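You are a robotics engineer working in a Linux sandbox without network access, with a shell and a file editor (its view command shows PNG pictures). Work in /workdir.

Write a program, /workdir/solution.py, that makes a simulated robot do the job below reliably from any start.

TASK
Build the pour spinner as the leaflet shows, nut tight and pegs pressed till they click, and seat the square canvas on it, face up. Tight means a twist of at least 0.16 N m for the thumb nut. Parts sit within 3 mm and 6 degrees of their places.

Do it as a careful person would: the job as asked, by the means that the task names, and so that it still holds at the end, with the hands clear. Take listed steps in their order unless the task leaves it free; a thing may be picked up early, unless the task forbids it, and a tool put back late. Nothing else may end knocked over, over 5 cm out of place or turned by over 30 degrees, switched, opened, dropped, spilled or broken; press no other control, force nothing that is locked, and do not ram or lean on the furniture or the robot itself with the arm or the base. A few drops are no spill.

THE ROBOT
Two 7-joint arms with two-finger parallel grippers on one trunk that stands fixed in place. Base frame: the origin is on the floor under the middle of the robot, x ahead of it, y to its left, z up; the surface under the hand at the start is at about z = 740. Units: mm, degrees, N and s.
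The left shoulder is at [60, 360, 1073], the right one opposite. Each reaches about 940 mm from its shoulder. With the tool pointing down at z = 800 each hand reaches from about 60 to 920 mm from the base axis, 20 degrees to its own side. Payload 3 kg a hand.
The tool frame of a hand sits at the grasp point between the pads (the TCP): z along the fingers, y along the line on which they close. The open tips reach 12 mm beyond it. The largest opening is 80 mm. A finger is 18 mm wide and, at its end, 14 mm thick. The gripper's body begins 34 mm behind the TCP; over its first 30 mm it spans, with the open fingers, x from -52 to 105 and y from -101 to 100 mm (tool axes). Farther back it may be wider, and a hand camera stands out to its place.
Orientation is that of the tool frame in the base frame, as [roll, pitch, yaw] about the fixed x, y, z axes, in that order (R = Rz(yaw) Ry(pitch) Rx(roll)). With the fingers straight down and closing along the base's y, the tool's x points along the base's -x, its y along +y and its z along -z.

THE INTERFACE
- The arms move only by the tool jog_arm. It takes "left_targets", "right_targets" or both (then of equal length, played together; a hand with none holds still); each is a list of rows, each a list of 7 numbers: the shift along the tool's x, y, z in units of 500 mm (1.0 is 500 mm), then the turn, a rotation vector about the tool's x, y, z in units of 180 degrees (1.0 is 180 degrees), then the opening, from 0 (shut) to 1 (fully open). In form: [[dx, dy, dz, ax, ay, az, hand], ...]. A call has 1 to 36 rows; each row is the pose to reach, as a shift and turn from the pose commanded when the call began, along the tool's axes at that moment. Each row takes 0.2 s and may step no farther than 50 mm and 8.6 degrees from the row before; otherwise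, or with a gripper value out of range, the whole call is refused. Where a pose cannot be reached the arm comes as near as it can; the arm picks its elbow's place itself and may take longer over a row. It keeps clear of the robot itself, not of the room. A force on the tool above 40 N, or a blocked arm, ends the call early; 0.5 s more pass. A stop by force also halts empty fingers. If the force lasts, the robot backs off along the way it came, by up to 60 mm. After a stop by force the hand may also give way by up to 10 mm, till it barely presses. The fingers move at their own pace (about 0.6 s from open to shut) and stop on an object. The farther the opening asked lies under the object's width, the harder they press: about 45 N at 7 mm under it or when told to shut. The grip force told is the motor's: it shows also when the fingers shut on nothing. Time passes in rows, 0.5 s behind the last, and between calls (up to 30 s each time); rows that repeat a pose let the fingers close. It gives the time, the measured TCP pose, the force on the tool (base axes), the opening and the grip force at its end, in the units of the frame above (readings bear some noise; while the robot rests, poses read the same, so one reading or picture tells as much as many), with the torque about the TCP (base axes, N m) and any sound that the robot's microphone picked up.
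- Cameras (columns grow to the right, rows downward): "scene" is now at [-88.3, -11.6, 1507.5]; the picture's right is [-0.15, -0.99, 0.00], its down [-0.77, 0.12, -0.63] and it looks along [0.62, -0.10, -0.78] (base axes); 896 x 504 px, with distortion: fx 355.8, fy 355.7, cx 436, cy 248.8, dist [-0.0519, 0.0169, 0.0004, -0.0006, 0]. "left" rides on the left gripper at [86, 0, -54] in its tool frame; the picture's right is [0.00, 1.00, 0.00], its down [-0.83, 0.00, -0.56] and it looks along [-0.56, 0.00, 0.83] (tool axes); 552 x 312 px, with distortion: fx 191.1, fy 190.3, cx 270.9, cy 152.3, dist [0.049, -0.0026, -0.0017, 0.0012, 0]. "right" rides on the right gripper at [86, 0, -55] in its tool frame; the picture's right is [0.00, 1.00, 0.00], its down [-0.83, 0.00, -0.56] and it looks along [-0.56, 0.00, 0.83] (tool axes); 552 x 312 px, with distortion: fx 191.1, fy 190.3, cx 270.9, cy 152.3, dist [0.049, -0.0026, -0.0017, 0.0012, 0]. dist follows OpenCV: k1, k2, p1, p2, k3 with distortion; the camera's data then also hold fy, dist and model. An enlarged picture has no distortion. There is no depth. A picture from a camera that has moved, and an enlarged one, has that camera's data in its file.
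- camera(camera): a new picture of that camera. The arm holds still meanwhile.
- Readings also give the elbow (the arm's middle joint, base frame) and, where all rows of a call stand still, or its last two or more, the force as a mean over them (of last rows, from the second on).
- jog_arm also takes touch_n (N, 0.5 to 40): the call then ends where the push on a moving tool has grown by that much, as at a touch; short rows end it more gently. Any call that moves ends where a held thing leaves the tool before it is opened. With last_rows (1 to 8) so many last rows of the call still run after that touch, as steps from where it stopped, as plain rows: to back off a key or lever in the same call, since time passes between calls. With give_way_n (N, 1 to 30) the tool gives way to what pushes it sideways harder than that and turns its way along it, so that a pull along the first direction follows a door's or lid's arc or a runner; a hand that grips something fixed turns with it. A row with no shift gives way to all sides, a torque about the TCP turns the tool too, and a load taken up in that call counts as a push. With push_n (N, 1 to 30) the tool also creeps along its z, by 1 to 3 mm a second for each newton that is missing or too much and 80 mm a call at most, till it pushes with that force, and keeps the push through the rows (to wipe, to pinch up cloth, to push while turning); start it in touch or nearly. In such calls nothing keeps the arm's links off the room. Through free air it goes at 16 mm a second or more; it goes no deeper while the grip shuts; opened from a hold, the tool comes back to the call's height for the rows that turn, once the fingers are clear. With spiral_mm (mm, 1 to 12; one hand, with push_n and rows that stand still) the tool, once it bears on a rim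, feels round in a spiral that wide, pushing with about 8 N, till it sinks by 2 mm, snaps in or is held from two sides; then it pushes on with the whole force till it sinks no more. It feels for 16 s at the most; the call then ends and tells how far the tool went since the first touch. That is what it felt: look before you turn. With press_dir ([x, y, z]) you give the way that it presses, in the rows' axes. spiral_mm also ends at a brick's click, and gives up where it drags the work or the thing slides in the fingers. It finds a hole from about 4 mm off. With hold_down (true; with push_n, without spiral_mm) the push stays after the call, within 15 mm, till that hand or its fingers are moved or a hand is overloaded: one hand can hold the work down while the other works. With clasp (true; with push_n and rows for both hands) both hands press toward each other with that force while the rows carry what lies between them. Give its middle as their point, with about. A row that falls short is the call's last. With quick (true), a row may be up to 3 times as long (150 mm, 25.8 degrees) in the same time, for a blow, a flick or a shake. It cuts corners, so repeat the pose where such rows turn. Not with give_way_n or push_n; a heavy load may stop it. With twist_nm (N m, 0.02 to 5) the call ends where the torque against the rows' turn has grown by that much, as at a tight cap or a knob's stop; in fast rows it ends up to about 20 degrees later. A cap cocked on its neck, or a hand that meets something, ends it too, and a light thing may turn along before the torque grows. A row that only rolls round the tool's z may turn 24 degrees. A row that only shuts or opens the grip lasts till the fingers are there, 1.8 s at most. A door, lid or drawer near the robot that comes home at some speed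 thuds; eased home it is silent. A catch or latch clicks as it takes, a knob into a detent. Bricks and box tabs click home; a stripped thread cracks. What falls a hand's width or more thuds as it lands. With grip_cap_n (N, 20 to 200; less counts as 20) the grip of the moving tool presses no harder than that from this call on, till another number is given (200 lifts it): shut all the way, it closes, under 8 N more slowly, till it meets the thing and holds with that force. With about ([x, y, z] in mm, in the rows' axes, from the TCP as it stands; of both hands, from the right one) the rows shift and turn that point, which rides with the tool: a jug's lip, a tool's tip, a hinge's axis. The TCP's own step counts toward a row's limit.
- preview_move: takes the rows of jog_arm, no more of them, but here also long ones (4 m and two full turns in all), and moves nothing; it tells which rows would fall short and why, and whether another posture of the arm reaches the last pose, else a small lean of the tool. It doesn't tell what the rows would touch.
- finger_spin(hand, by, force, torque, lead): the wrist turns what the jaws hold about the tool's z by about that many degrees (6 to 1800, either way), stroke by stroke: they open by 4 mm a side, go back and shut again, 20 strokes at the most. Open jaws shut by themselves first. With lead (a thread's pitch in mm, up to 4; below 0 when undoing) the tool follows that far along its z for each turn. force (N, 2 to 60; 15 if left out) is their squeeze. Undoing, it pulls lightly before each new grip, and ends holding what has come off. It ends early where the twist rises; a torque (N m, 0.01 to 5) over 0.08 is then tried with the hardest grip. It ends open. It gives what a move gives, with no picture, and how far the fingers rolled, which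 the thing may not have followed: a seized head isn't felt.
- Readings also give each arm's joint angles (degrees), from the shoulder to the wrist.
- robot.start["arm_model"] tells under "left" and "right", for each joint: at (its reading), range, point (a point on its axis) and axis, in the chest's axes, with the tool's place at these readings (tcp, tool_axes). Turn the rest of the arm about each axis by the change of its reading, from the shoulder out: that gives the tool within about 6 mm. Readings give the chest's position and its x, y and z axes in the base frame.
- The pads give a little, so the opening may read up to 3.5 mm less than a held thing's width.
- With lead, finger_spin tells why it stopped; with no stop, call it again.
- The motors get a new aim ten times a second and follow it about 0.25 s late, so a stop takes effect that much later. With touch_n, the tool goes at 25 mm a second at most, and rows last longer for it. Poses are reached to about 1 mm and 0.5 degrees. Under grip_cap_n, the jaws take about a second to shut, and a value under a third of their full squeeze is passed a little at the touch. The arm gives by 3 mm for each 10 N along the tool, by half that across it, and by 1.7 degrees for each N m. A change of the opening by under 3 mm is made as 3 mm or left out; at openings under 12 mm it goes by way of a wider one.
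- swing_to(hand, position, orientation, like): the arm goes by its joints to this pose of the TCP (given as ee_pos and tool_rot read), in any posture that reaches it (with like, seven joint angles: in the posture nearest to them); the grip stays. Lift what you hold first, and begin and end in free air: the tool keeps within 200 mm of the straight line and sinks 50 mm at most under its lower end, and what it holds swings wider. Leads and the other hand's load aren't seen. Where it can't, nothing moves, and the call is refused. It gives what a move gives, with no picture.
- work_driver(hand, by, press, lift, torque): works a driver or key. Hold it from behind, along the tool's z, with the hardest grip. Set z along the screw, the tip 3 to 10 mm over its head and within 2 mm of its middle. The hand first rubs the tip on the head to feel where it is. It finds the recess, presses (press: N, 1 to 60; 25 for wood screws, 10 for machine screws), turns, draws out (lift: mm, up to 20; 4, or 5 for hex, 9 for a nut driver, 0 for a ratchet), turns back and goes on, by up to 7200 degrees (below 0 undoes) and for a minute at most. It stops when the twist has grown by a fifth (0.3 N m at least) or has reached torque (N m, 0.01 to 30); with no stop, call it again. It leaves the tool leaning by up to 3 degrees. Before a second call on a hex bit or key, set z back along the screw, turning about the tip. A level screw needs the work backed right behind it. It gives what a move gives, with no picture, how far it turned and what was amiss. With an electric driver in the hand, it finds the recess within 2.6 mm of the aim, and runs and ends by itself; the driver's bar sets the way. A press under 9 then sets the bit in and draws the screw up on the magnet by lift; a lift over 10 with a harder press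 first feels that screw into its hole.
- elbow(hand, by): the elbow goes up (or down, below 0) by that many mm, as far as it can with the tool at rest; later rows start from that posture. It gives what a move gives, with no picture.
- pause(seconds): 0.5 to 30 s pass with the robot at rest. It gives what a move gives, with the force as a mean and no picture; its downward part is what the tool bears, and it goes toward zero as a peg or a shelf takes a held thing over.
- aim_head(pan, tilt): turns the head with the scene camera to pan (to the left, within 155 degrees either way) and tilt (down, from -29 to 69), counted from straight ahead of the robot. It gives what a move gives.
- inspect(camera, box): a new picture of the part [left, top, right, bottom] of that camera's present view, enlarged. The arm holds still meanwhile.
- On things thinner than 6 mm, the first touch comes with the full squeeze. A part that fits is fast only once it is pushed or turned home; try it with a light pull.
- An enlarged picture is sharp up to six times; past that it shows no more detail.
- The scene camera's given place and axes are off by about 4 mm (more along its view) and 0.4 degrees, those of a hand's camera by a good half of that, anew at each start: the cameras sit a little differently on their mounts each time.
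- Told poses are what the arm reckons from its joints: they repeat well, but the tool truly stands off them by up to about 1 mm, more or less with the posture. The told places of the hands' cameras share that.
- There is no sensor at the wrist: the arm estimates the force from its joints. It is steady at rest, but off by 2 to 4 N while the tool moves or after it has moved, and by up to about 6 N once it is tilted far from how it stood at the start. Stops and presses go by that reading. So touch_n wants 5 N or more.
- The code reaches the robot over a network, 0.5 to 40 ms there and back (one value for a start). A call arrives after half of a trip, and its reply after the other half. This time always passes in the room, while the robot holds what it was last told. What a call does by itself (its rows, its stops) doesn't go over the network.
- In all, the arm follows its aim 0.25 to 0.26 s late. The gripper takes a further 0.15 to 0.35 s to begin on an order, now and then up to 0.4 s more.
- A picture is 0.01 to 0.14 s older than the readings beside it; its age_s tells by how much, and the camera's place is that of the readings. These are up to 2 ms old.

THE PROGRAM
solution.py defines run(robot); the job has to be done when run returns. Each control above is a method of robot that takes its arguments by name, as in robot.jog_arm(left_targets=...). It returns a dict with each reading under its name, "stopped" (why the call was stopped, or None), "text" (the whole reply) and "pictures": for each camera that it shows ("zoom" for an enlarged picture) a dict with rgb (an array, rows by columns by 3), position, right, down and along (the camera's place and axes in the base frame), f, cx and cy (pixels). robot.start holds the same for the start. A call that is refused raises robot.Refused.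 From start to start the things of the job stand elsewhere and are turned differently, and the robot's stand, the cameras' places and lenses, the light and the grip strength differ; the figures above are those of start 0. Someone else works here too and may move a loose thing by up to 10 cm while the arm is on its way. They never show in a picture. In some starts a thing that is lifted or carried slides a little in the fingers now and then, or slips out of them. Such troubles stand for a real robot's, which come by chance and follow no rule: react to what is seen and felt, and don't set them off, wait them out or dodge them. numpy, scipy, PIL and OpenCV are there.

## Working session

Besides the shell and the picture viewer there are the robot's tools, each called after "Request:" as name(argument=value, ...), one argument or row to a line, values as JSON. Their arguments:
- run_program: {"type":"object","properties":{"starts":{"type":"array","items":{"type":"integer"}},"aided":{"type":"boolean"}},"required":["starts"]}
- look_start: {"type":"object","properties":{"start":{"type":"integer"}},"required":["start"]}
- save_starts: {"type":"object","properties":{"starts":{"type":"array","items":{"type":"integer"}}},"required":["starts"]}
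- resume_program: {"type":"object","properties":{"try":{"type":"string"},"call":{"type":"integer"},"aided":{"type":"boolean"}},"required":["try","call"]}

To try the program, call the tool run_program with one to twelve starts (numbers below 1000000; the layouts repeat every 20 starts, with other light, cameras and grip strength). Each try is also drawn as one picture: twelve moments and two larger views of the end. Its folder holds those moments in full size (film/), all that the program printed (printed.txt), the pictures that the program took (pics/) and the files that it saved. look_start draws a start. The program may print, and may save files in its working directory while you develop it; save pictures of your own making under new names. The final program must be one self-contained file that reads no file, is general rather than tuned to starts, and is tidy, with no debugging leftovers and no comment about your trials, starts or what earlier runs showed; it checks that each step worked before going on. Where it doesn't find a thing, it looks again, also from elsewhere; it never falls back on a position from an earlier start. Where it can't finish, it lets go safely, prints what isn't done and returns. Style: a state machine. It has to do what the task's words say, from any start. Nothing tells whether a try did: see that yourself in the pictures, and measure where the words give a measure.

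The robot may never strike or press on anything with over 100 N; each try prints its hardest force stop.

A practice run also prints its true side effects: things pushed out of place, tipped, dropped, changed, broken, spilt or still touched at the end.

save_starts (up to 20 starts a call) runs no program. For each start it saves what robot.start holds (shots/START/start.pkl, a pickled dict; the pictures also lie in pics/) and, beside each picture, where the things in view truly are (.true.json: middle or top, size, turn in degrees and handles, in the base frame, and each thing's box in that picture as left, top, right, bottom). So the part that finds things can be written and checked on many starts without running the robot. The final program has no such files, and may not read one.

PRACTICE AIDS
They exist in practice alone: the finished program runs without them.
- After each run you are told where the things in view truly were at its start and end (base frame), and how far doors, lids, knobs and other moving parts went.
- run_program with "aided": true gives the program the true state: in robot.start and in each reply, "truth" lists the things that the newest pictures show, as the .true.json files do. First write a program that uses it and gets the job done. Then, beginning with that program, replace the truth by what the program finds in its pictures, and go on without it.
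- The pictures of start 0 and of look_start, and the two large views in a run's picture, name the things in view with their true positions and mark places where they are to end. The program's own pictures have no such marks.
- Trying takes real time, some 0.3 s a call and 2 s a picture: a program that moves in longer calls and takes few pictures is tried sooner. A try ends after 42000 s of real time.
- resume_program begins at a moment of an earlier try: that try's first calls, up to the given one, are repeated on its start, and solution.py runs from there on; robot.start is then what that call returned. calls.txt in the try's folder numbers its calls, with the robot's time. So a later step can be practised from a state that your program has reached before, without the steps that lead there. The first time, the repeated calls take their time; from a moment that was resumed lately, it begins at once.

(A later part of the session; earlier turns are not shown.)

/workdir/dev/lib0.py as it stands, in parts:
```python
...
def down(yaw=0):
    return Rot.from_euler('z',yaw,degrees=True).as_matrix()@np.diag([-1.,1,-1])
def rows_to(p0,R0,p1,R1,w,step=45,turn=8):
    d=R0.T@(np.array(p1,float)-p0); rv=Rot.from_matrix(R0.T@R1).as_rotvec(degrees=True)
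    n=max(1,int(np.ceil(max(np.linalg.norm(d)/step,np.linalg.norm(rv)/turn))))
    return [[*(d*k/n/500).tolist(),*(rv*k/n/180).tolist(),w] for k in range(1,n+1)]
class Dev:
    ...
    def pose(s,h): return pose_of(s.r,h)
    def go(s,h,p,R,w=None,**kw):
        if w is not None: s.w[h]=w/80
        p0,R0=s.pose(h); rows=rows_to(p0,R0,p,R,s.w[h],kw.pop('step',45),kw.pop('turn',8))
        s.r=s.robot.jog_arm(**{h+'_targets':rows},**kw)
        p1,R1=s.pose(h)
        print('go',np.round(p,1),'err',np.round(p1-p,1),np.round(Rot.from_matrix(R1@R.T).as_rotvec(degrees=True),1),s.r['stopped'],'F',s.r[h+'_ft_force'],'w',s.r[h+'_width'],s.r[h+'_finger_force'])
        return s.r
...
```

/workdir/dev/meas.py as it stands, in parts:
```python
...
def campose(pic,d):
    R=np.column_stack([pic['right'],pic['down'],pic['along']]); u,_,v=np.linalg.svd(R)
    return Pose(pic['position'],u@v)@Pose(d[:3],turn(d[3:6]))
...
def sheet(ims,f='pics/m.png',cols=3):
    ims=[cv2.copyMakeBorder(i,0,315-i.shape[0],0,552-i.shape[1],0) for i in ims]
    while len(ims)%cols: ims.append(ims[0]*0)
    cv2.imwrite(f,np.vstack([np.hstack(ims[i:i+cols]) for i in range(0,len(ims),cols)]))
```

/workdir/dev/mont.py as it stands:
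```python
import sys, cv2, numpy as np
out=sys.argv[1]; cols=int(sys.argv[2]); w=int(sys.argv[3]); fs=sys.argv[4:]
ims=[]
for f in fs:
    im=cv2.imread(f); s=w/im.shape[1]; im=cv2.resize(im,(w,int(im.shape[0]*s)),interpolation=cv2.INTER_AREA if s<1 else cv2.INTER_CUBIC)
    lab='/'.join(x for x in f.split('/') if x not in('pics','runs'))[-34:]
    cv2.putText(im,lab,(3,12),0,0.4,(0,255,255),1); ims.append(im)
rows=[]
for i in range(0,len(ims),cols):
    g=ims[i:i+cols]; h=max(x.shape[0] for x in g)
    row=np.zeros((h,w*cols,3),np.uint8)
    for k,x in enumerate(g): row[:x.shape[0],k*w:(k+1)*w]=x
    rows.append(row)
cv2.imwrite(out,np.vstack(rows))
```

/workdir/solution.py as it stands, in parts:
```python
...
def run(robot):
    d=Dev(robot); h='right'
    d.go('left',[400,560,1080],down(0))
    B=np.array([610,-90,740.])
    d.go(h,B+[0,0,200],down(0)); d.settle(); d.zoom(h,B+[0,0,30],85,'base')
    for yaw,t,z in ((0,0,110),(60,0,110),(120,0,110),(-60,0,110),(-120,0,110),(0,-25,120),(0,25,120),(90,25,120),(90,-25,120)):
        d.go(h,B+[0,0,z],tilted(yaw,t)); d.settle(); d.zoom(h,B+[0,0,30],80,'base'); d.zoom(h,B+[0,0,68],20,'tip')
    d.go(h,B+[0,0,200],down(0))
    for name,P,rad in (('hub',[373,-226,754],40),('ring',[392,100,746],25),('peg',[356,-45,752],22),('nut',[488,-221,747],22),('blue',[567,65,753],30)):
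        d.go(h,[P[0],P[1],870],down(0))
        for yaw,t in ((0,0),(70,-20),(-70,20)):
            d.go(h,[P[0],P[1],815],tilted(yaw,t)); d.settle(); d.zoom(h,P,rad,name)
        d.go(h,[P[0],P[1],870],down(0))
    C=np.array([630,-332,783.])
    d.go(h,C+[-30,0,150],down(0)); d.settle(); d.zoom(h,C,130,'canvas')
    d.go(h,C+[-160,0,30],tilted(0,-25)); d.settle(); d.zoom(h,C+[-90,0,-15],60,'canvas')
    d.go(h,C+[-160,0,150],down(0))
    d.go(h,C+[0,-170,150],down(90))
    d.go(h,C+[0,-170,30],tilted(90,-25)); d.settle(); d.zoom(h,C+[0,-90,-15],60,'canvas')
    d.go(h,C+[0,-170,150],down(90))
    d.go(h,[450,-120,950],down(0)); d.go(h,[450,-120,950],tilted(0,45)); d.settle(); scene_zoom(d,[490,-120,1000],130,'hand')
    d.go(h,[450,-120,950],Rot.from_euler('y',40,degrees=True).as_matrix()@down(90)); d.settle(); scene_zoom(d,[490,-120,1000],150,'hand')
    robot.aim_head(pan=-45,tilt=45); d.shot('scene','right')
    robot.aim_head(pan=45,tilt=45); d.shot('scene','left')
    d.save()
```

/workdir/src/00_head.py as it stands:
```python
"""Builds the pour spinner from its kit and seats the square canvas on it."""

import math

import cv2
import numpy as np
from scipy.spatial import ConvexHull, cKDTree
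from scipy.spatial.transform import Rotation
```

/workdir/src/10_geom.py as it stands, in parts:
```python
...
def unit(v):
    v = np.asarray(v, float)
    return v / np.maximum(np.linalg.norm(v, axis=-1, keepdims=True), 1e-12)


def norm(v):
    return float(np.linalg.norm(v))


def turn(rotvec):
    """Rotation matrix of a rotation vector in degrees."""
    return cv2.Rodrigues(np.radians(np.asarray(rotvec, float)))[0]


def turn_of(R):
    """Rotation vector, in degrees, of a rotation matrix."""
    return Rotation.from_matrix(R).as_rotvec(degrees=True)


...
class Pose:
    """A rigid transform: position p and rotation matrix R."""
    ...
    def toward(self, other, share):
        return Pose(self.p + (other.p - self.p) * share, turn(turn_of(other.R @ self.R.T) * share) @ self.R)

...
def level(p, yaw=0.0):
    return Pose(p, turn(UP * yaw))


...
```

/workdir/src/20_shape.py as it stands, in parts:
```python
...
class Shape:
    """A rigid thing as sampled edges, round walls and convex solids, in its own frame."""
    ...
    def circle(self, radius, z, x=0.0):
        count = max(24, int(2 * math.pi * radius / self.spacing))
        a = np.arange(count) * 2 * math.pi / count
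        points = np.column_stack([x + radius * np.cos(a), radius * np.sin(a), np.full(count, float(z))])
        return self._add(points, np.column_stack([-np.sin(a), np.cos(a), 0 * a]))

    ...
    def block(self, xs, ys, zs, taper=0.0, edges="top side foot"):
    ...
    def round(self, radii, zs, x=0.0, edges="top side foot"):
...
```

Request:
run_program(
  starts=[0],
  aided=true,
)

```text
start 0: the program crashed; ended at 43 s after 56 calls; force stops 0; side effects: none; picture: runs/006_start0/film.png
truly, at the start (base frame, mm): thrust ring middle [392.0, 100.0, 746.0], turned 77.0 degrees; slotted hub middle [373.0, -226.0, 754.0], turned 141.0 degrees; blue spinner arm middle [567.0, 65.0, 753.0], turned -1.0 degrees; orange spinner arm middle [630.0, 115.0, 753.0], turned 3.0 degrees; square canvas middle [630.0, -332.0, 783.0], turned -93.0 degrees; thumb nut middle [488.0, -221.0, 747.0], turned -94.0 degrees; canvas peg middle [662.0, 168.0, 752.0], turned 112.0 degrees; canvas peg middle [356.0, -45.0, 752.0], turned 66.0 degrees; canvas peg middle [722.0, -133.0, 752.0], turned -120.0 degrees; canvas peg middle [461.0, -343.0, 752.0], turned 35.0 degrees; long whisk middle [635.0, 233.0, 841.0], turned -90.0 degrees; canvas rest middle [630.0, -332.0, 757.0], turned -93.0 degrees; red-tipped battery middle [635.0, 285.0, 771.0], turned -90.0 degrees; whisk holder middle [635.0, 280.0, 814.0], turned -90.0 degrees; battery cap middle [510.0, 235.0, 752.0], turned -90.0 degrees; red-tipped battery middle [635.0, 330.0, 771.0], turned -90.0 degrees
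truly, at the end (base frame, mm): thrust ring middle [392.0, 100.0, 746.0], turned 77.0 degrees; slotted hub middle [373.0, -226.0, 754.0], turned 141.0 degrees; blue spinner arm middle [567.0, 65.0, 753.0], turned -1.0 degrees; orange spinner arm middle [630.0, 115.0, 753.0], turned 3.0 degrees; square canvas middle [630.0, -332.0, 783.0], turned -93.0 degrees; thumb nut middle [488.0, -221.0, 747.0], turned -94.0 degrees; canvas peg middle [662.0, 168.0, 752.0], turned 112.0 degrees; canvas peg middle [356.0, -45.0, 752.0], turned 66.0 degrees; canvas peg middle [722.0, -133.0, 752.0], turned -120.0 degrees; canvas peg middle [461.0, -343.0, 752.0], turned 35.0 degrees; spinner base middle [610.0, -90.0, 780.0], turned -90.0 degrees; canvas rest middle [630.0, -332.0, 757.0], turned -93.0 degrees; spinner leaflet middle [863.0, -39.0, 873.0], turned -92.0 degrees; mixer arm middle [485.0, 634.0, 750.0], turned -90.0 degrees; long whisk middle [635.0, 233.0, 841.0], turned -90.0 degrees; battery cap middle [510.0, 235.0, 752.0], turned -90.0 degrees
wn', 'truth', 'pictures']
go [610. -90. 860.] err [-0.6  0.4 -5.8] [   7.3   25.  -164.9] None F [-1.1, -1.3, -0.5] w 80.1 0.0
base 1.61 times; it has an f, cx and cy of its own (315, 552, 3) ['stopped', 'text', '1.61 times; it has an f, cx and cy of its own', 'truth', 'pictures']
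tip 5.23 times; it has an f, cx and cy of its own (315, 552, 3) ['stopped', 'text', '5.23 times; it has an f, cx and cy of its own', 'truth', 'pictures']
go [610. -90. 940.] err [ -0.6   0.4 -85.8] [ -0.  -11.7 -78. ] None F [-1.0, -1.3, -0.7] w 80.1 0.0
go [ 373 -226  870] err [235.8 135.3 -15.6] [  0.  -11.7 -77.5] None F [-1.4, -0.8, 0.1] w 80.1 0.0
go [ 373 -226  815] err [235.7 135.4  39.4] [  0.  -11.7 -77.5] None F [-1.5, -0.7, 0.0] w 80.1 0.0
hub 4.17 times; it has an f, cx and cy of its own (315, 552, 3) ['stopped', 'text', '4.17 times; it has an f, cx and cy of its own', 'truth', 'pictures']
go [ 373 -226  815] err [235.7 135.4  39.4] [  10.    14.8 -145.7] None F [-1.4, -0.9, 0.2] w 80.1 0.1
hub 4.17 times; it has an f, cx and cy of its own (315, 552, 3) ['stopped', 'text', '4.17 times; it has an f, cx and cy of its own', 'truth', 'pictures']
go [ 373 -226  815] err [197.6 113.7  33.1] [-21.4 -12.1  -7.9] None F [0.2, -1.1, 0.7] w 80.1 0.1
hub 4.02 times; it has an f, cx and cy of its own (315, 552, 3) ['stopped', 'text', '4.02 times; it has an f, cx and cy of its own', 'truth', 'pictures']
go [ 373 -226  870] err [194.4 112.3 -22.4] [  2.4  -6.9 -76.4] None F [-0.2, -0.2, -0.1] w 80.1 0.1
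go [392 100 870] err [ 175.3 -213.5  -21.2] [  2.5  -6.8 -76.4] None F [-0.5, -0.6, -0.2] w 80.1 0.0
go [392 100 815] err [ 174.6 -212.3   33.7] [  2.4  -6.9 -76.4] None F [-0.5, -0.9, -0.3] w 80.1 0.0
Traceback (most recent call last):
  File "solution.py", line 50, in run
    d.go(h,[P[0],P[1],815],tilted(yaw,t)); d.settle(); d.zoom(h,P,rad,name)
                                                       ~~~~~~^^^^^^^^^^^^^^
  File "solution.py", line 27, in zoom
    r=s.robot.inspect(camera=h,box=[int(u-ww),int(v-hh),int(u+ww),int(v+hh)])
Refused: -730 is not a number from 0 to 552
```

```bash
cd /workdir; grep '^go' runs/006_start0/printed.txt | tail -9;  fs=($(ls runs/006_start0/pics/*.png | tail -n 6)); python3 dev/mont.py pics/m.png 2 800 ${fs[@]}; python3 - <<'EOF'
exec(open('dev/meas.py').read())
L=pickle.load(open('runs/006_start0/log.pkl','rb'))[:-4]
A=np.vstack([np.hstack([l['pose'][1],np.eye(3)]) for l in L]); b=np.concatenate([l['pic']['position']-l['pose'][0] for l in L])
x=np.linalg.lstsq(A,b,rcond=None)[0]; print(x); e=(b-A@x).reshape(-1,3); print(e.std(0),np.abs(e).max(0))
print(np.array([turn_of(l['pose'][1].T@campose(l['pic'],np.zeros(6)).R) for l in L]).std(0))
EOF
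```

```text
go [610. -90. 860.] err [-0.6  0.4 -5.8] [   7.3   25.  -164.9] None F [-1.1, -1.3, -0.5] w 80.1 0.0
go [610. -90. 940.] err [ -0.6   0.4 -85.8] [ -0.  -11.7 -78. ] None F [-1.0, -1.3, -0.7] w 80.1 0.0
go [ 373 -226  870] err [235.8 135.3 -15.6] [  0.  -11.7 -77.5] None F [-1.4, -0.8, 0.1] w 80.1 0.0
go [ 373 -226  815] err [235.7 135.4  39.4] [  0.  -11.7 -77.5] None F [-1.5, -0.7, 0.0] w 80.1 0.0
go [ 373 -226  815] err [235.7 135.4  39.4] [  10.    14.8 -145.7] None F [-1.4, -0.9, 0.2] w 80.1 0.1
go [ 373 -226  815] err [197.6 113.7  33.1] [-21.4 -12.1  -7.9] None F [0.2, -1.1, 0.7] w 80.1 0.1
go [ 373 -226  870] err [194.4 112.3 -22.4] [  2.4  -6.9 -76.4] None F [-0.2, -0.2, -0.1] w 80.1 0.1
go [392 100 870] err [ 175.3 -213.5  -21.2] [  2.5  -6.8 -76.4] None F [-0.5, -0.6, -0.2] w 80.1 0.0
go [392 100 815] err [ 174.6 -212.3   33.7] [  2.4  -6.9 -76.4] None F [-0.5, -0.9, -0.3] w 80.1 0.0Traceback (most recent call last):
  File "<stdin>", line 2, in <module>
FileNotFoundError: [Errno 2] No such file or directory: 'runs/006_start0/log.pkl'
```

View /workdir/pics/m.png

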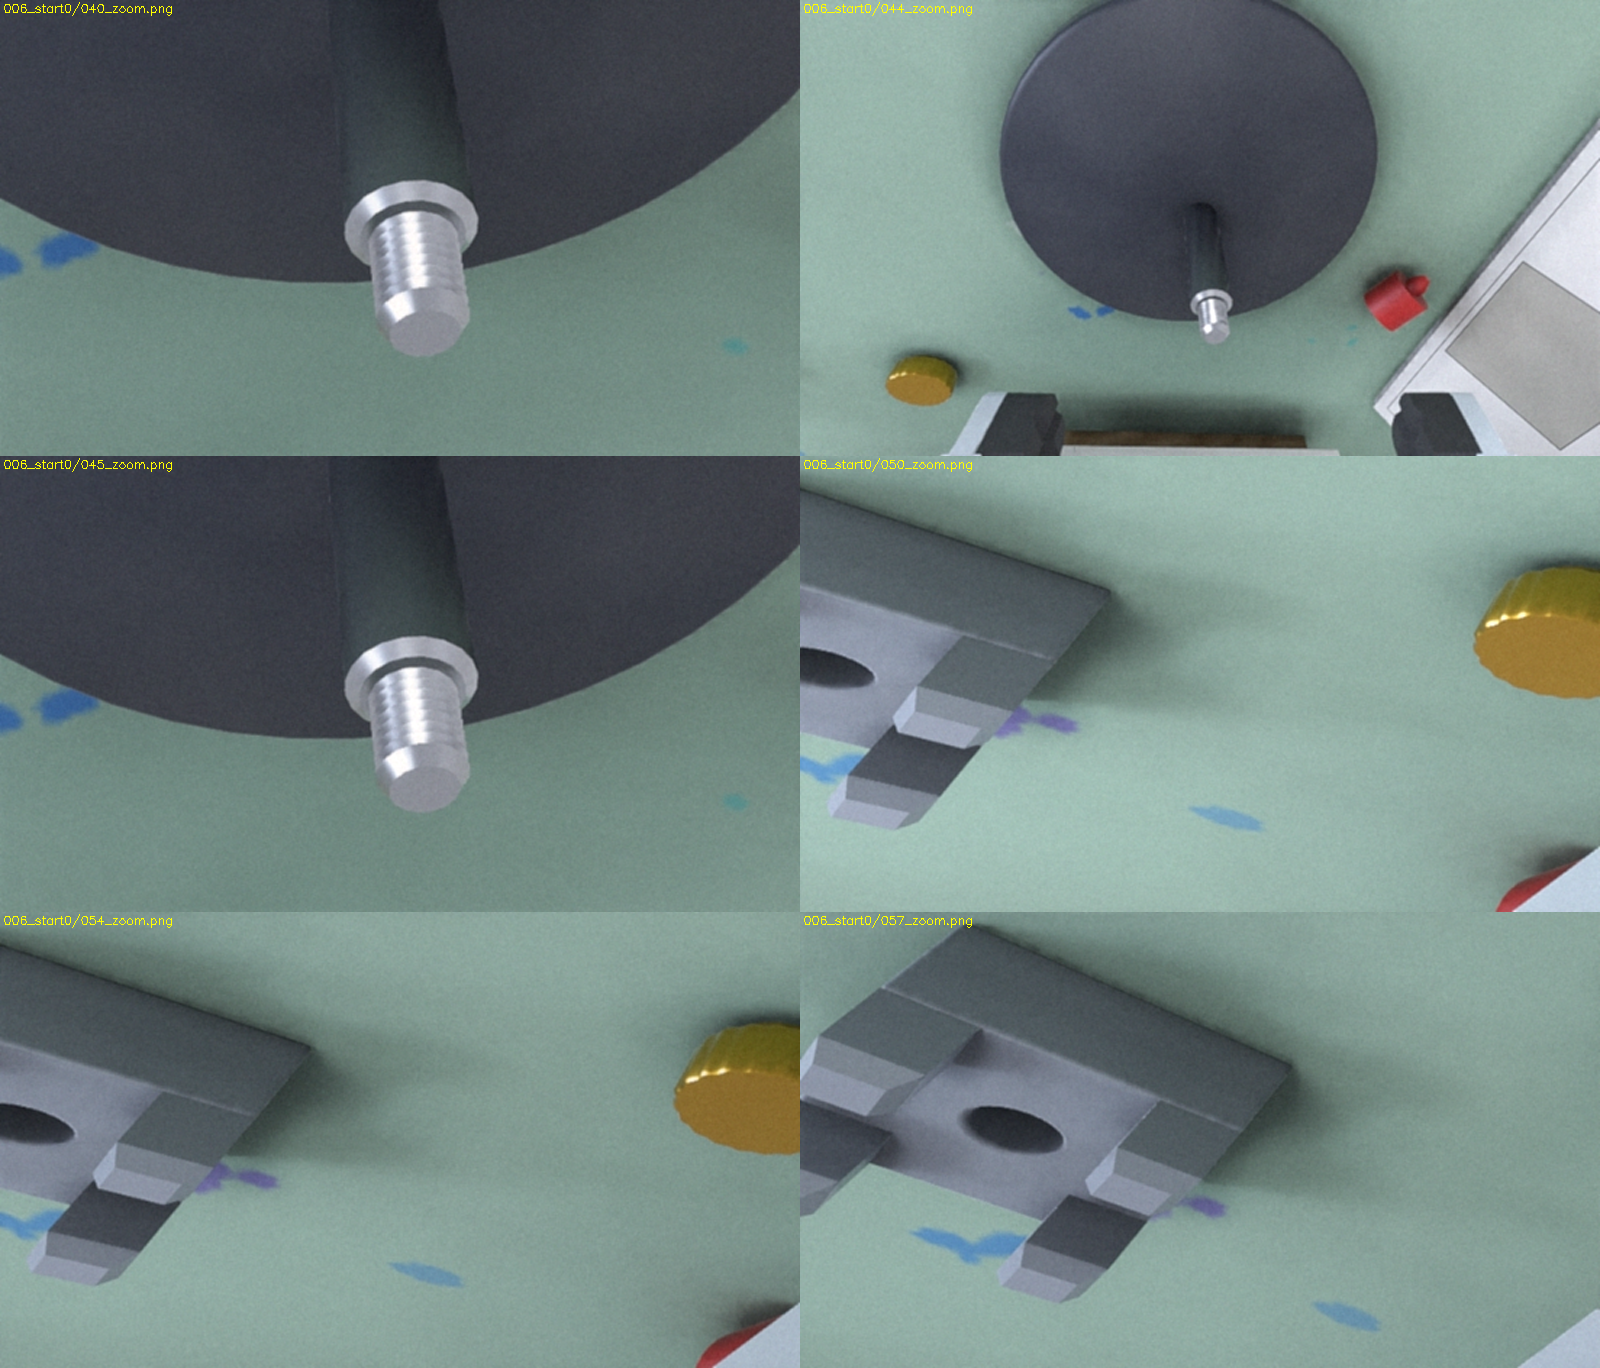

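```bash
cd /workdir; grep '^go' runs/006_start0/printed.txt | head -12; sed -n 20,42p runs/006_start0/calls.txt | tr '\n' ';'; cp solution.py dev/ex3.py; cat dev/lib0.py > solution.py; cat >> solution.py <<'EOF'
def run(robot):
    d=Dev(robot); h='right'
    def t(r): print('\n'.join(l for l in r['text'].split('\n') if not l.startswith(('left','chest','head'))))
    p,R=d.pose(h)
    t(robot.preview_move(right_targets=rows_to(p,R,p+[0,0,80],R,1)))
    t(robot.preview_move(right_targets=rows_to(p,R,p+[0,0,80],down(0),1)))
    t(d.go(h,p+[0,0,80],down(0)))
    t(d.go(h,p+[0,0,80],R))
EOF
```

```text
go [ 400  560 1080] err [ 0.9 -0.3 -0.1] [ 0. -0. -0.] None F [-0.6, -0.9, 0.8] w 80.1 0.0
go [610. -90. 940.] err [ 0.1 -0.2 -0.4] [ 0.  -0.1  0. ] None F [0.2, -0.2, 0.6] w 80.1 0.0
go [610. -90. 850.] err [-0.4  0.2  0.4] [ 0.  -0.1  0. ] None F [-0.3, 0.0, 1.0] w 80.1 0.1
go [610. -90. 850.] err [ 0.8  0.2 -0.3] [0.  0.2 0.1] None F [-0.6, 0.1, -1.1] w 80.1 0.1
go [610. -90. 850.] err [-0.3 -0.7 -0.6] [-0.  -0.1  0.3] None F [-1.4, 0.7, 0.6] w 80.1 0.1
go [610. -90. 850.] err [ 0.5 -0.1  0. ] [  0.    0.2 -23.4] None F [-1.0, -0.5, -0.4] w 80.1 0.0
go [610. -90. 850.] err [-0.3 -0.1  0.1] [-0.1  0.1 -0.4] None F [-1.0, -0.4, -1.1] w 80.1 0.0
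go [610. -90. 860.] err [-0.6  0.4 -5.8] [ 16.9   9.3 -76. ] None F [-1.0, -1.3, -0.5] w 80.1 0.1
go [610. -90. 860.] err [-0.6  0.4 -5.8] [-17.1 -32.7 -77.3] None F [-1.0, -1.2, -0.5] w 80.1 0.1
go [610. -90. 860.] err [-0.6  0.4 -5.8] [  14.9  -47.8 -162.8] None F [-1.0, -1.3, -0.7] w 80.1 0.1
go [610. -90. 860.] err [-0.6  0.4 -5.8] [   7.3   25.  -164.9] None F [-1.1, -1.3, -0.5] w 80.1 0.0
go [610. -90. 940.] err [ -0.6   0.4 -85.8] [ -0.  -11.7 -78. ] None F [-1.0, -1.3, -0.7] w 80.1 0.0
20 22.1 s inspect;21 23.6 s jog_arm;22 24.6 s pause;23 24.6 s inspect;24 24.6 s inspect;25 26.6 s jog_arm;26 27.6 s pause;27 27.6 s inspect;28 27.6 s inspect;29 28.3 s jog_arm;30 29.4 s pause;31 29.4 s inspect;32 29.4 s inspect;33 30.1 s jog_arm;34 31.1 s pause;35 31.1 s inspect;36 31.2 s inspect;37 31.9 s jog_arm;38 32.9 s pause;39 32.9 s inspect;40 32.9 s inspect;41 33.7 s jog_arm;42 34.4 s jog_arm;
```

Request:
resume_program(
  try="006_start0",
  call=38,
)

```text
start 0: the program ran to its end; ended at 34 s after 4 calls; force stops 0; side effects: none; picture: runs/007_start0/film.png
truly, at the start (base frame, mm): thrust ring middle [392.0, 100.0, 746.0], turned 77.0 degrees; slotted hub middle [373.0, -226.0, 754.0], turned 141.0 degrees; blue spinner arm middle [567.0, 65.0, 753.0], turned -1.0 degrees; orange spinner arm middle [630.0, 115.0, 753.0], turned 3.0 degrees; square canvas middle [630.0, -332.0, 783.0], turned -93.0 degrees; thumb nut middle [488.0, -221.0, 747.0], turned -94.0 degrees; canvas peg middle [662.0, 168.0, 752.0], turned 112.0 degrees; canvas peg middle [356.0, -45.0, 752.0], turned 66.0 degrees; canvas peg middle [722.0, -133.0, 752.0], turned -120.0 degrees; canvas peg middle [461.0, -343.0, 752.0], turned 35.0 degrees; long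 whisk middle [635.0, 233.0, 841.0], turned -90.0 degrees; canvas rest middle [630.0, -332.0, 757.0], turned -93.0 degrees; red-tipped battery middle [635.0, 285.0, 771.0], turned -90.0 degrees; whisk holder middle [635.0, 280.0, 814.0], turned -90.0 degrees; battery cap middle [510.0, 235.0, 752.0], turned -90.0 degrees; red-tipped battery middle [635.0, 330.0, 771.0], turned -90.0 degrees
truly, at the end (base frame, mm): thrust ring middle [392.0, 100.0, 746.0], turned 77.0 degrees; slotted hub middle [373.0, -226.0, 754.0], turned 141.0 degrees; blue spinner arm middle [567.0, 65.0, 753.0], turned -1.0 degrees; orange spinner arm middle [630.0, 115.0, 753.0], turned 3.0 degrees; square canvas middle [630.0, -332.0, 783.0], turned -93.0 degrees; thumb nut middle [488.0, -221.0, 747.0], turned -94.0 degrees; canvas peg middle [662.0, 168.0, 752.0], turned 112.0 degrees; canvas peg middle [356.0, -45.0, 752.0], turned 66.0 degrees; canvas peg middle [722.0, -133.0, 752.0], turned -120.0 degrees; canvas peg middle [461.0, -343.0, 752.0], turned 35.0 degrees; spinner base middle [610.0, -90.0, 780.0], turned -90.0 degrees; spinner leaflet middle [863.0, -39.0, 873.0], turned -92.0 degrees; canvas rest middle [630.0, -332.0, 757.0], turned -93.0 degrees; long whisk middle [635.0, 233.0, 841.0], turned -90.0 degrees; mixer arm middle [485.0, 634.0, 750.0], turned -90.0 degrees; battery cap middle [510.0, 235.0, 752.0], turned -90.0 degrees
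right hand would fall short: row 1, 2 (row 1: joint 7 at its end (1 is at the shoulder); short by 27.0 mm and 0.0 degrees; another posture of the arm reaches the last pose)
right hand would fall short: row 1, 2, 3, 4, 5, 6, 7, 8, 9, 10 (row 1: joint 7 at its end (1 is at the shoulder); short by 8.0 mm and 8.0 degrees; another posture of the arm reaches the last pose)
go [609.7 -89.8 934.3] err [  0.   0. -80.] [ -0.  -11.7 -78. ] None F [-1.1, -1.3, -0.6] w 80.1 0.1
t: 33.6
right_ee_pos: [609.7, -89.8, 854.3]
right_tool_rot: [173.1, 8.4, 101.2]
right_ft_force: [-1.1, -1.3, -0.6]
right_moment: [0.11, -0.01, 0.09]
right_width: 80.1
right_finger_force: 0.1
right_joint angles: [-37.3, 78.1, 82.2, 110.6, -91.6, 82.7, -208.3]
right_elbow: [357.1, -484.0, 1127.1]
right hand out of reach, approached as far as the arm can: row 1 (row 1: joint 7 at its end (1 is at the shoulder); short by 8.0 mm and 8.0 degrees)
right joints allow a turn about the tool's z of: [330.0, 0.0]
go [609.7 -89.8 934.3] err [  0.6  -1.1 -67.6] [0. 0. 0.] None F [-1.0, -0.3, 0.2] w 80.1 0.1
t: 34.4
right_ee_pos: [610.3, -90.9, 866.7]
right_tool_rot: [173.1, 8.4, 101.2]
right_ft_force: [-1.0, -0.3, 0.2]
right_moment: [0.0, -0.07, 0.07]
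right_width: 80.1
right_finger_force: 0.1
right_joint angles: [-37.3, 74.5, 81.7, 110.7, -88.4, 80.9, -208.8]
right_elbow: [354.1, -481.2, 1146.0]
right hand out of reach, approached as far as the arm can: row 1 (row 1: joint 7 at its end (1 is at the shoulder); short by 27.0 mm and 0.0 degrees)
right joints allow a turn about the tool's z of: [330.0, 0.0]
```

```bash
cd /workdir; sed -e 's/(120,0,110),(-60,0,110),(-120,0,110)/(120,0,110),(30,0,140),(-60,0,110)/' -e "s/print(tag,r\['text'\].*//" dev/ex3.py > solution.py
cat > src/30_kin.py <<'EOF'
# ------------------------------------------------------------------ kinematics

class Chain:
    """The joints of one arm, from the robot's arm model."""

    def __init__(self, model, chest):
        self.zero = vec(*model["at"])
        self.low, self.high = np.array(model["range"], float).T
        self.points = chest(model["point"])
        self.axes = unit(model["axis"]) @ chest.R.T
        self.tool = chest @ Pose(model["tcp"], turn(turn_of(np.array(model["tool_axes"]).T)))
        self.shoulder = self.points[0]

    def forward(self, q):
        """The tool's pose, and a point and the axis of each joint."""
        R, p = np.eye(3), np.zeros(3)
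        points, axes = np.empty((7, 3)), np.empty((7, 3))
        for k, (point, axis) in enumerate(zip(self.points, self.axes)):
            points[k], axes[k] = R @ point + p, R @ axis
            R = R @ turn(axis * (q[k] - self.zero[k]))
            p = points[k] - R @ point
        return Pose(p, R) @ self.tool, points, axes

    def slack(self, q):
        """Degrees left to the nearest joint end."""
        return float(min((q - self.low).min(), (self.high - q).min()))

    def solve(self, pose, q, rounds=30):
        """The posture near q that reaches the pose, or None."""
        q = np.array(q, float)
        for _ in range(rounds):
            tool, points, axes = self.forward(q)
            spin = cv2.Rodrigues(pose.R @ tool.R.T)[0].ravel()
            error = np.concatenate([(pose.p - tool.p) / 300, spin])
            if norm(error) < 1e-3:
                return q
            J = np.vstack([np.cross(axes, tool.p - points).T / 300, axes.T])
            step = np.degrees(J.T @ np.linalg.solve(J @ J.T + 1e-3 * np.eye(6), error))
            q = np.clip(q + step * min(1, 20 / np.abs(step).max()), self.low, self.high)
        return None

    def follow(self, q, poses):
        """Postures along straight moves through the poses, or None where one falls short."""
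        here, postures = self.forward(q)[0], []
        for pose in poses:
            distance, angle = here.gap(pose)
            count = max(1, math.ceil(max(distance / 70, angle / 15)))
            for k in range(1, count + 1):
                q = self.solve(here.toward(pose, k / count), q, 12)
                if q is None:
                    return None
                postures.append(q)
            here = pose
        return postures


EOF
```

```text
(no output)
```

Request:
run_program(
  starts=[0],
  aided=true,
)

```text
start 0: the program ran to its end; ended at 144 s after 119 calls; force stops 0; side effects: none; picture: runs/008_start0/film.png
truly, at the start (base frame, mm): thrust ring middle [392.0, 100.0, 746.0], turned 77.0 degrees; slotted hub middle [373.0, -226.0, 754.0], turned 141.0 degrees; blue spinner arm middle [567.0, 65.0, 753.0], turned -1.0 degrees; orange spinner arm middle [630.0, 115.0, 753.0], turned 3.0 degrees; square canvas middle [630.0, -332.0, 783.0], turned -93.0 degrees; thumb nut middle [488.0, -221.0, 747.0], turned -94.0 degrees; canvas peg middle [662.0, 168.0, 752.0], turned 112.0 degrees; canvas peg middle [356.0, -45.0, 752.0], turned 66.0 degrees; canvas peg middle [722.0, -133.0, 752.0], turned -120.0 degrees; canvas peg middle [461.0, -343.0, 752.0], turned 35.0 degrees; long whisk middle [635.0, 233.0, 841.0], turned -90.0 degrees; canvas rest middle [630.0, -332.0, 757.0], turned -93.0 degrees; red-tipped battery middle [635.0, 285.0, 771.0], turned -90.0 degrees; whisk holder middle [635.0, 280.0, 814.0], turned -90.0 degrees; battery cap middle [510.0, 235.0, 752.0], turned -90.0 degrees; red-tipped battery middle [635.0, 330.0, 771.0], turned -90.0 degrees
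truly, at the end (base frame, mm): thrust ring middle [392.0, 100.0, 746.0], turned 77.0 degrees; slotted hub middle [373.0, -226.0, 754.0], turned 141.0 degrees; blue spinner arm middle [567.0, 65.0, 753.0], turned -1.0 degrees; orange spinner arm middle [630.0, 115.0, 753.0], turned 3.0 degrees; square canvas middle [630.0, -332.0, 783.0], turned -93.0 degrees; thumb nut middle [488.0, -221.0, 747.0], turned -94.0 degrees; canvas peg middle [662.0, 168.0, 752.0], turned 112.0 degrees; canvas peg middle [356.0, -45.0, 752.0], turned 66.0 degrees; canvas peg middle [722.0, -133.0, 752.0], turned -120.0 degrees; canvas peg middle [461.0, -343.0, 752.0], turned 35.0 degrees; spinner base middle [610.0, -90.0, 780.0], turned -90.0 degrees; canvas rest middle [630.0, -332.0, 757.0], turned -93.0 degrees; mixer arm middle [485.0, 634.0, 750.0], turned -90.0 degrees; mixer stand base middle [595.0, 474.0, 764.0], turned -90.0 degrees; green mixing beaker middle [510.0, 320.0, 779.0], turned -90.0 degrees; battery cap middle [510.0, 235.0, 752.0], turned -90.0 degrees
, 2.2] w 80.1 0.1
go [392 100 815] err [-0.1  0.2  0.5] [ 0.1 -0.3  0.2] None F [-1.0, 0.1, 0.1] w 80.1 0.1
go [392 100 815] err [0.6 0.6 0.4] [-0.1  0.1 -0.3] None F [-0.2, 0.1, 1.5] w 80.1 0.1
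go [392 100 870] err [ 0.5 -0.4 -0.5] [-0.1  0.2  0.4] None F [-1.0, 0.2, -0.2] w 80.1 0.2
go [356 -45 870] err [-1.2  0.3 -1. ] [ 0.4 -0.3 -0.3] None F [-1.1, 2.3, -0.4] w 80.1 0.0
go [356 -45 815] err [-0.5 -0.5  0.6] [-0.3  0.2  0. ] None F [-0.3, -0.3, 0.1] w 80.1 0.0
go [356 -45 815] err [ 0.6  0.6 -0.4] [ 0.1 -0.1 -0.1] None F [-0.2, -0.6, -0.2] w 80.1 0.0
go [356 -45 815] err [-0.4 -0.7 -0.3] [0.2 0.2 0. ] None F [-0.1, -0.3, 1.3] w 80.1 0.1
go [356 -45 870] err [ 0.6 -0.6  0.4] [ 0.1  0.1 -0.1] None F [-1.9, -0.2, 0.5] w 80.1 0.0
go [ 488 -221  870] err [0.2 0.1 1.1] [-0.2 -0.   0.1] None F [-0.4, -0.7, -0.4] w 80.1 0.1
go [ 488 -221  815] err [-0.4  0.9 -0.3] [0.  0.  0.1] None F [-1.8, 0.2, 1.9] w 80.1 0.1
go [ 488 -221  815] err [-0.4 -0.3 -0.1] [ 0.1 -0.1 -0.1] None F [-0.4, 0.3, -0.3] w 80.1 0.0
go [ 488 -221  815] err [ 0.3  0.  -0.4] [-0.3  0.1 -0.3] None F [-1.1, 0.8, 0.6] w 80.1 0.1
go [ 488 -221  870] err [0.1 0.3 0.2] [-0.   0.2  0.2] None F [-1.9, 0.1, -0.4] w 80.1 0.0
go [567  65 870] err [ 0.3 -0.5 -0.1] [-0.2 -0.1 -0. ] None F [-2.3, -1.8, -0.8] w 80.1 0.0
go [567  65 815] err [0.7 0.  0.5] [ 0.3 -0.1  0.1] None F [-1.6, -0.1, 1.3] w 80.1 0.0
go [567  65 815] err [0.1 0.3 0.3] [ 0.2 -0.2  0.2] None F [-0.9, -0.5, 0.2] w 80.1 0.0
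go [567  65 815] err [ 0.7 -0.3  0.1] [ 0.1  0.2 -0.3] None F [-1.0, 1.7, 1.1] w 80.1 0.1
go [567  65 870] err [-0.2  0.1  0. ] [-0.3 -0.1 -0.1] None F [-0.7, 0.8, -0.9] w 80.1 0.1
go [ 600. -332.  933.] err [-0.9  0.6  0.3] [ 0.1 -0.2  0. ] None F [-0.3, 0.1, 0.2] w 80.1 0.0
go [ 470. -332.  813.] err [-0.3  0.3 -0.3] [0.2 0.3 0.3] None F [-0.1, -1.3, -0.1] w 80.1 0.1
go [ 470. -332.  933.] err [-0.4  0.1  0.1] [-0.2 -0.1 -0.4] None F [-0.7, -0.1, -1.0] w 80.1 0.0
go [ 630. -502.  933.] err [ 0.5  0.  -0.9] [0.1 0.  0.5] None F [-0.6, -1.4, -0.7] w 80.1 0.1
go [ 630. -502.  813.] err [0.2 0.4 0.9] [-0.1 -0.3 -0.2] None F [-1.3, -0.3, 2.2] w 80.1 0.1
go [ 630. -502.  933.] err [-0.2 -0.1 -0.6] [ 0.1 -0.  -0.3] None F [-1.0, -0.4, -0.7] w 80.1 0.1
go [ 450 -120  950] err [-2.  -0.6  0.8] [-0.1  0.3  0.3] None F [-0.3, -0.6, -0.4] w 80.1 0.1
go [ 450 -120  950] err [0.6 0.1 0.3] [ 0.  -0.3  0.1] None F [0.1, 0.4, -0.1] w 80.1 0.0
go [ 450 -120  950] err [-0.4  0.3  0.5] [0.1 0.3 0.2] None F [-0.9, 0.0, -0.5] w 80.1 0.1
```

```bash
cd /workdir; grep '^go' runs/008_start0/printed.txt | tail -9;  fs=($(ls runs/008_start0/pics/*.png | tail -n 6)); python3 dev/mont.py pics/m.png 2 800 ${fs[@]}; python3 - <<'EOF'
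exec(open('dev/meas.py').read())
L=pickle.load(open('runs/008_start0/log.pkl','rb'))[:-4]
A=np.vstack([np.hstack([l['pose'][1],np.eye(3)]) for l in L]); b=np.concatenate([l['pic']['position']-l['pose'][0] for l in L])
x=np.linalg.lstsq(A,b,rcond=None)[0]; print(x); e=(b-A@x).reshape(-1,3); print(e.std(0),np.abs(e).max(0))
print(np.array([turn_of(l['pose'][1].T@campose(l['pic'],np.zeros(6)).R) for l in L]).std(0))
EOF
```

```text
go [ 600. -332.  933.] err [-0.9  0.6  0.3] [ 0.1 -0.2  0. ] None F [-0.3, 0.1, 0.2] w 80.1 0.0
go [ 470. -332.  813.] err [-0.3  0.3 -0.3] [0.2 0.3 0.3] None F [-0.1, -1.3, -0.1] w 80.1 0.1
go [ 470. -332.  933.] err [-0.4  0.1  0.1] [-0.2 -0.1 -0.4] None F [-0.7, -0.1, -1.0] w 80.1 0.0
go [ 630. -502.  933.] err [ 0.5  0.  -0.9] [0.1 0.  0.5] None F [-0.6, -1.4, -0.7] w 80.1 0.1
go [ 630. -502.  813.] err [0.2 0.4 0.9] [-0.1 -0.3 -0.2] None F [-1.3, -0.3, 2.2] w 80.1 0.1
go [ 630. -502.  933.] err [-0.2 -0.1 -0.6] [ 0.1 -0.  -0.3] None F [-1.0, -0.4, -0.7] w 80.1 0.1
go [ 450 -120  950] err [-2.  -0.6  0.8] [-0.1  0.3  0.3] None F [-0.3, -0.6, -0.4] w 80.1 0.1
go [ 450 -120  950] err [0.6 0.1 0.3] [ 0.  -0.3  0.1] None F [0.1, 0.4, -0.1] w 80.1 0.0
go [ 450 -120  950] err [-0.4  0.3  0.5] [0.1 0.3 0.2] None F [-0.9, 0.0, -0.5] w 80.1 0.1
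[ 85.61   0.04 -54.56   0.83   0.11  -0.86]
[0.17 0.14 0.15] [0.33 0.31 0.28]
[0.04 0.04 0.03]
```

View /workdir/pics/m.png

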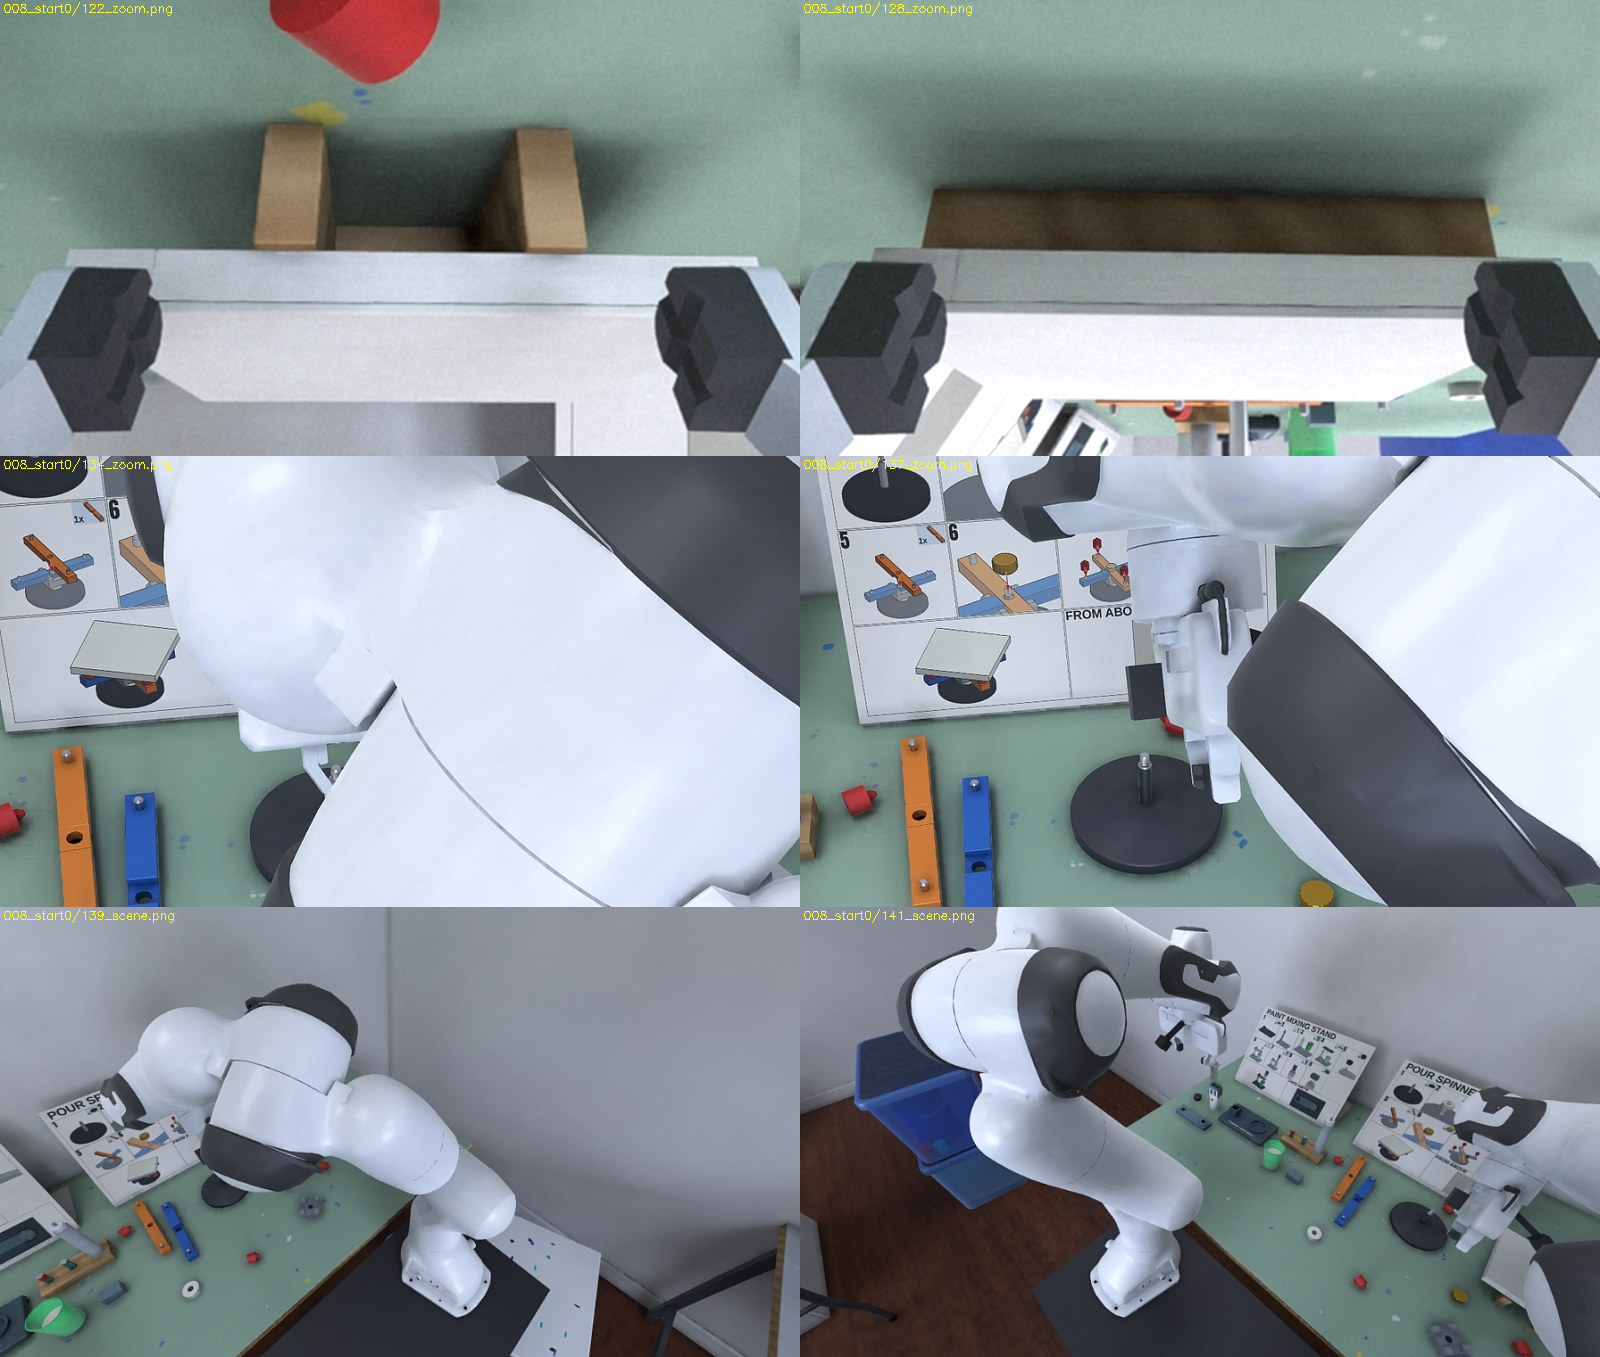

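```bash
cd /workdir; cat > dev/m2.py <<'EOF'
exec(open('dev/meas.py').read())
L=pickle.load(open('runs/008_start0/log.pkl','rb'))[:-4]
get=lambda *t:[l['pic'] for l in L if l['tag'] in t]
for l in L[::3]: print(l['tag'],l['pose'][0],l['pic']['position']-l['pose'][0]-l['pose'][1]@[85.6,0,-54.56])
def m0(x): return Shape(3).circle(70,12),level(x[:3]),x[3:9]
def m1(x):
    h,r,z1,rt,z3,r3,z4=x[9:]
    s=Shape(1).round((70,70),(0,h),edges='top foot').round((r,r),(h,z1),edges='top side').round((r,4.5),(z1,z1+1.5),edges='').round((rt,rt),(z1+1.5,z3),edges='side top').round((rt,r3),(z3,z4),edges='top')
    return s,level(x[:3]),x[3:9]
for mode in ('cam','tool'):
    if mode=='tool':
        for l in L: l['pic']['position']=l['pose'][0]+l['pose'][1]@[85.6,0,-54.56]
    x,ims=solve(get('base'),m0,[610,-90,740,0,0,0,0,0,0],[5,5,5,3,3,3,.3,.3,.3]); print(x)
    x,ims=solve(get('base','tip'),m1,list(x)+[12,6,68,4,79,3,81],[5,5,5,3,3,3,.3,.3,.3]+[3,1,5,1,1,1,1]); print(mode,x)
D=x[3:9]; out=ims[11:14]
def ring(x): return Shape(1).round((x[3],x[3]),(0,x[4])).circle(x[5],x[4]),level(x[:3]),D
x,ims=solve(get('ring'),ring,[392,100,740,17,12,6.3],[3]*6); print('ring',x); out+=ims[1:2]
def nut(x): return Shape(1).round((x[3],x[3]),(0,x[4])),level(x[:3]),D
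x,ims=solve(get('nut'),nut,[488,-221,740,15,14],[3]*5); print('nut',x); out+=ims[1:2]
def hub(x):
    w,h,a,z1,z2,t,r=x[4:]; s=Shape(1).block((-w,w),(-w,w),(0,h)).circle(r,h)
    for i in(-1,1):
        for j in(-1,1): s.block((i*a,i*w),(j*a,j*w),(h,z1)).block((i*a,i*w),(j*a,j*w),(z1,z2),t,'top side')
    return s,level(x[:3],x[3]),D
x,ims=solve(get('hub'),hub,[373,-226,740,141,25,14,12.5,25,29,2,6.3],[3]*11,(15,10,6,4,3,3)); print('hub',x); out+=ims[1:3]
def peg(x):
    r,h,r1,z1,r2,z2,rh=x[4:]; s=Shape(1).round((r,r),(0,h)).round((r1,r1),(h,z1),edges='side foot').round((r1,r2),(z1,z2),edges='side top').circle(rh,0)
    return s,level(x[:3],x[3])@Pose((0,0,0),turn([0,90,0]))@Pose((0,0,-14.5)),D
x,ims=solve(get('peg'),peg,[356,-45,752,66-180,12,20,4.5,23,2,29,4.2],[3]*11); print('peg',x); out+=ims[1:3]
def blue(x):
    w,h,n,hn,r=x[4:]; s=Shape(1).block((n,104),(-w,w),(0,h)).block((-n,-104),(-w,w),(0,h)).block((-n,n),(-w,w),(0,hn)).circle(r,hn)
    return s,level(x[:3],x[3]),D
x,ims=solve(get('blue'),blue,[567,65,740,-1,12,16,12.4,8,6.4],[3]*9); print('blue',x); out+=ims[1:3]
def can(x): return Shape(3).block((-90,90),(-90,90),(0,16)),level(x[:3],x[3]),D
x,ims=solve(get('canvas')[:1],can,[630,-332,775,-93],[3]*4); print('canvas',x); out+=ims[:1]
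L=pickle.load(open('runs/004_start0/log.pkl','rb'))
for l in L: l['pic']['position']=l['pic']['position']-[.83,.11,-.86]
def arm(x):
    l,h,s0,r,z1,r2,z2=x[4:]; w=12; s=Shape(1).block((-l,l),(-w,w),(0,h)).circle(6.4,h)
    for i in(-1,1): s.round((r,r),(h,z1),i*s0).round((r,r2),(z1,z2),i*s0,'top')
    return s,level(x[:3],x[3]),D
x,ims=solve(get('orange'),arm,[630,115,740,3,104,16,92,4,24.5,2.7,26],[3]*11,(15,10,6,4,3,3)); print('orange',x); out+=ims[1:4]
sheet(out)
EOF
python3 dev/m2.py
```

```text
base [610.  -91.2 940.4] [ 0.9   0.3  -0.91]
base [610.2 -89.5 849.7] [ 0.69  0.14 -0.61]
tip [609.9 -90.2 850.6] [ 1.09  0.05 -1.11]
base [610.3 -90.2 850.4] [ 1.1   0.1  -0.91]
tip [609.4 -89.3 859.5] [ 1.11 -0.16 -0.95]
base [610.2 -89.7 859.9] [ 0.72  0.27 -0.62]
tip [609.8 -90.3 859.6] [ 0.59  0.08 -0.82]
hub [ 373.2 -226.2  815.1] [ 0.87  0.05 -0.85]
ring [392.6 100.5 815.2] [ 0.78  0.18 -1.14]
peg [355.4 -45.4 814.9] [ 0.89  0.32 -0.87]
nut [ 488.3 -221.1  814.7] [ 0.93  0.02 -0.83]
blue [567.8  64.8 815.1] [ 0.54  0.34 -0.96]
canvas [ 629.9 -501.6  813.7] [ 0.84 -0.09 -0.65]
n 1340 1460 med 0.25
[611.24 -89.97 739.78  -0.09   1.13  -3.73   0.2   -0.14   0.11]
n 8664 13663 med 0.36
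cam [611.26 -90.04 739.82  -0.08   1.32  -3.85   0.27  -0.17   0.16  12.13   5.98  68.35   4.01  79.1    2.97  80.72]
n 1336 1460 med 0.24
[610.35 -90.14 740.87  -0.31   0.79  -3.89   0.1   -0.07   0.1 ]
n 8616 13618 med 0.4
tool [610.41 -90.19 740.61   0.18   0.85  -3.96   0.12  -0.22   0.12  12.37   5.97  68.22   4.03  78.95   3.    80.71]
n 686 689 med 0.47
ring [392.41 100.53 739.88  18.1   12.12   6.5 ]
n 444 475 med 1.01
nut [ 488.54 -221.19  740.28   14.3    13.44]
n 2555 2680 med 0.46
hub [ 373.96 -226.11  740.33  141.27   25.04   15.5    12.57   25.73   28.79    1.98    6.74]
n 612 621 med 0.52
peg [ 356.39  -44.57  751.88 -114.14   12.05   20.18    5.06   24.44    1.92   29.21    4.4 ]
n 1229 2308 med 0.35
blue [567.48  65.   740.18  -1.17  11.92  15.4   12.34   7.43   6.59]
n 310 310 med 0.16
canvas [ 629.69 -332.62  775.29  -92.99]
n 2140 3545 med 0.54
orange [630.88 114.31 743.39   2.88 103.08  14.95  87.73   3.96  23.26   2.48  24.82]
```

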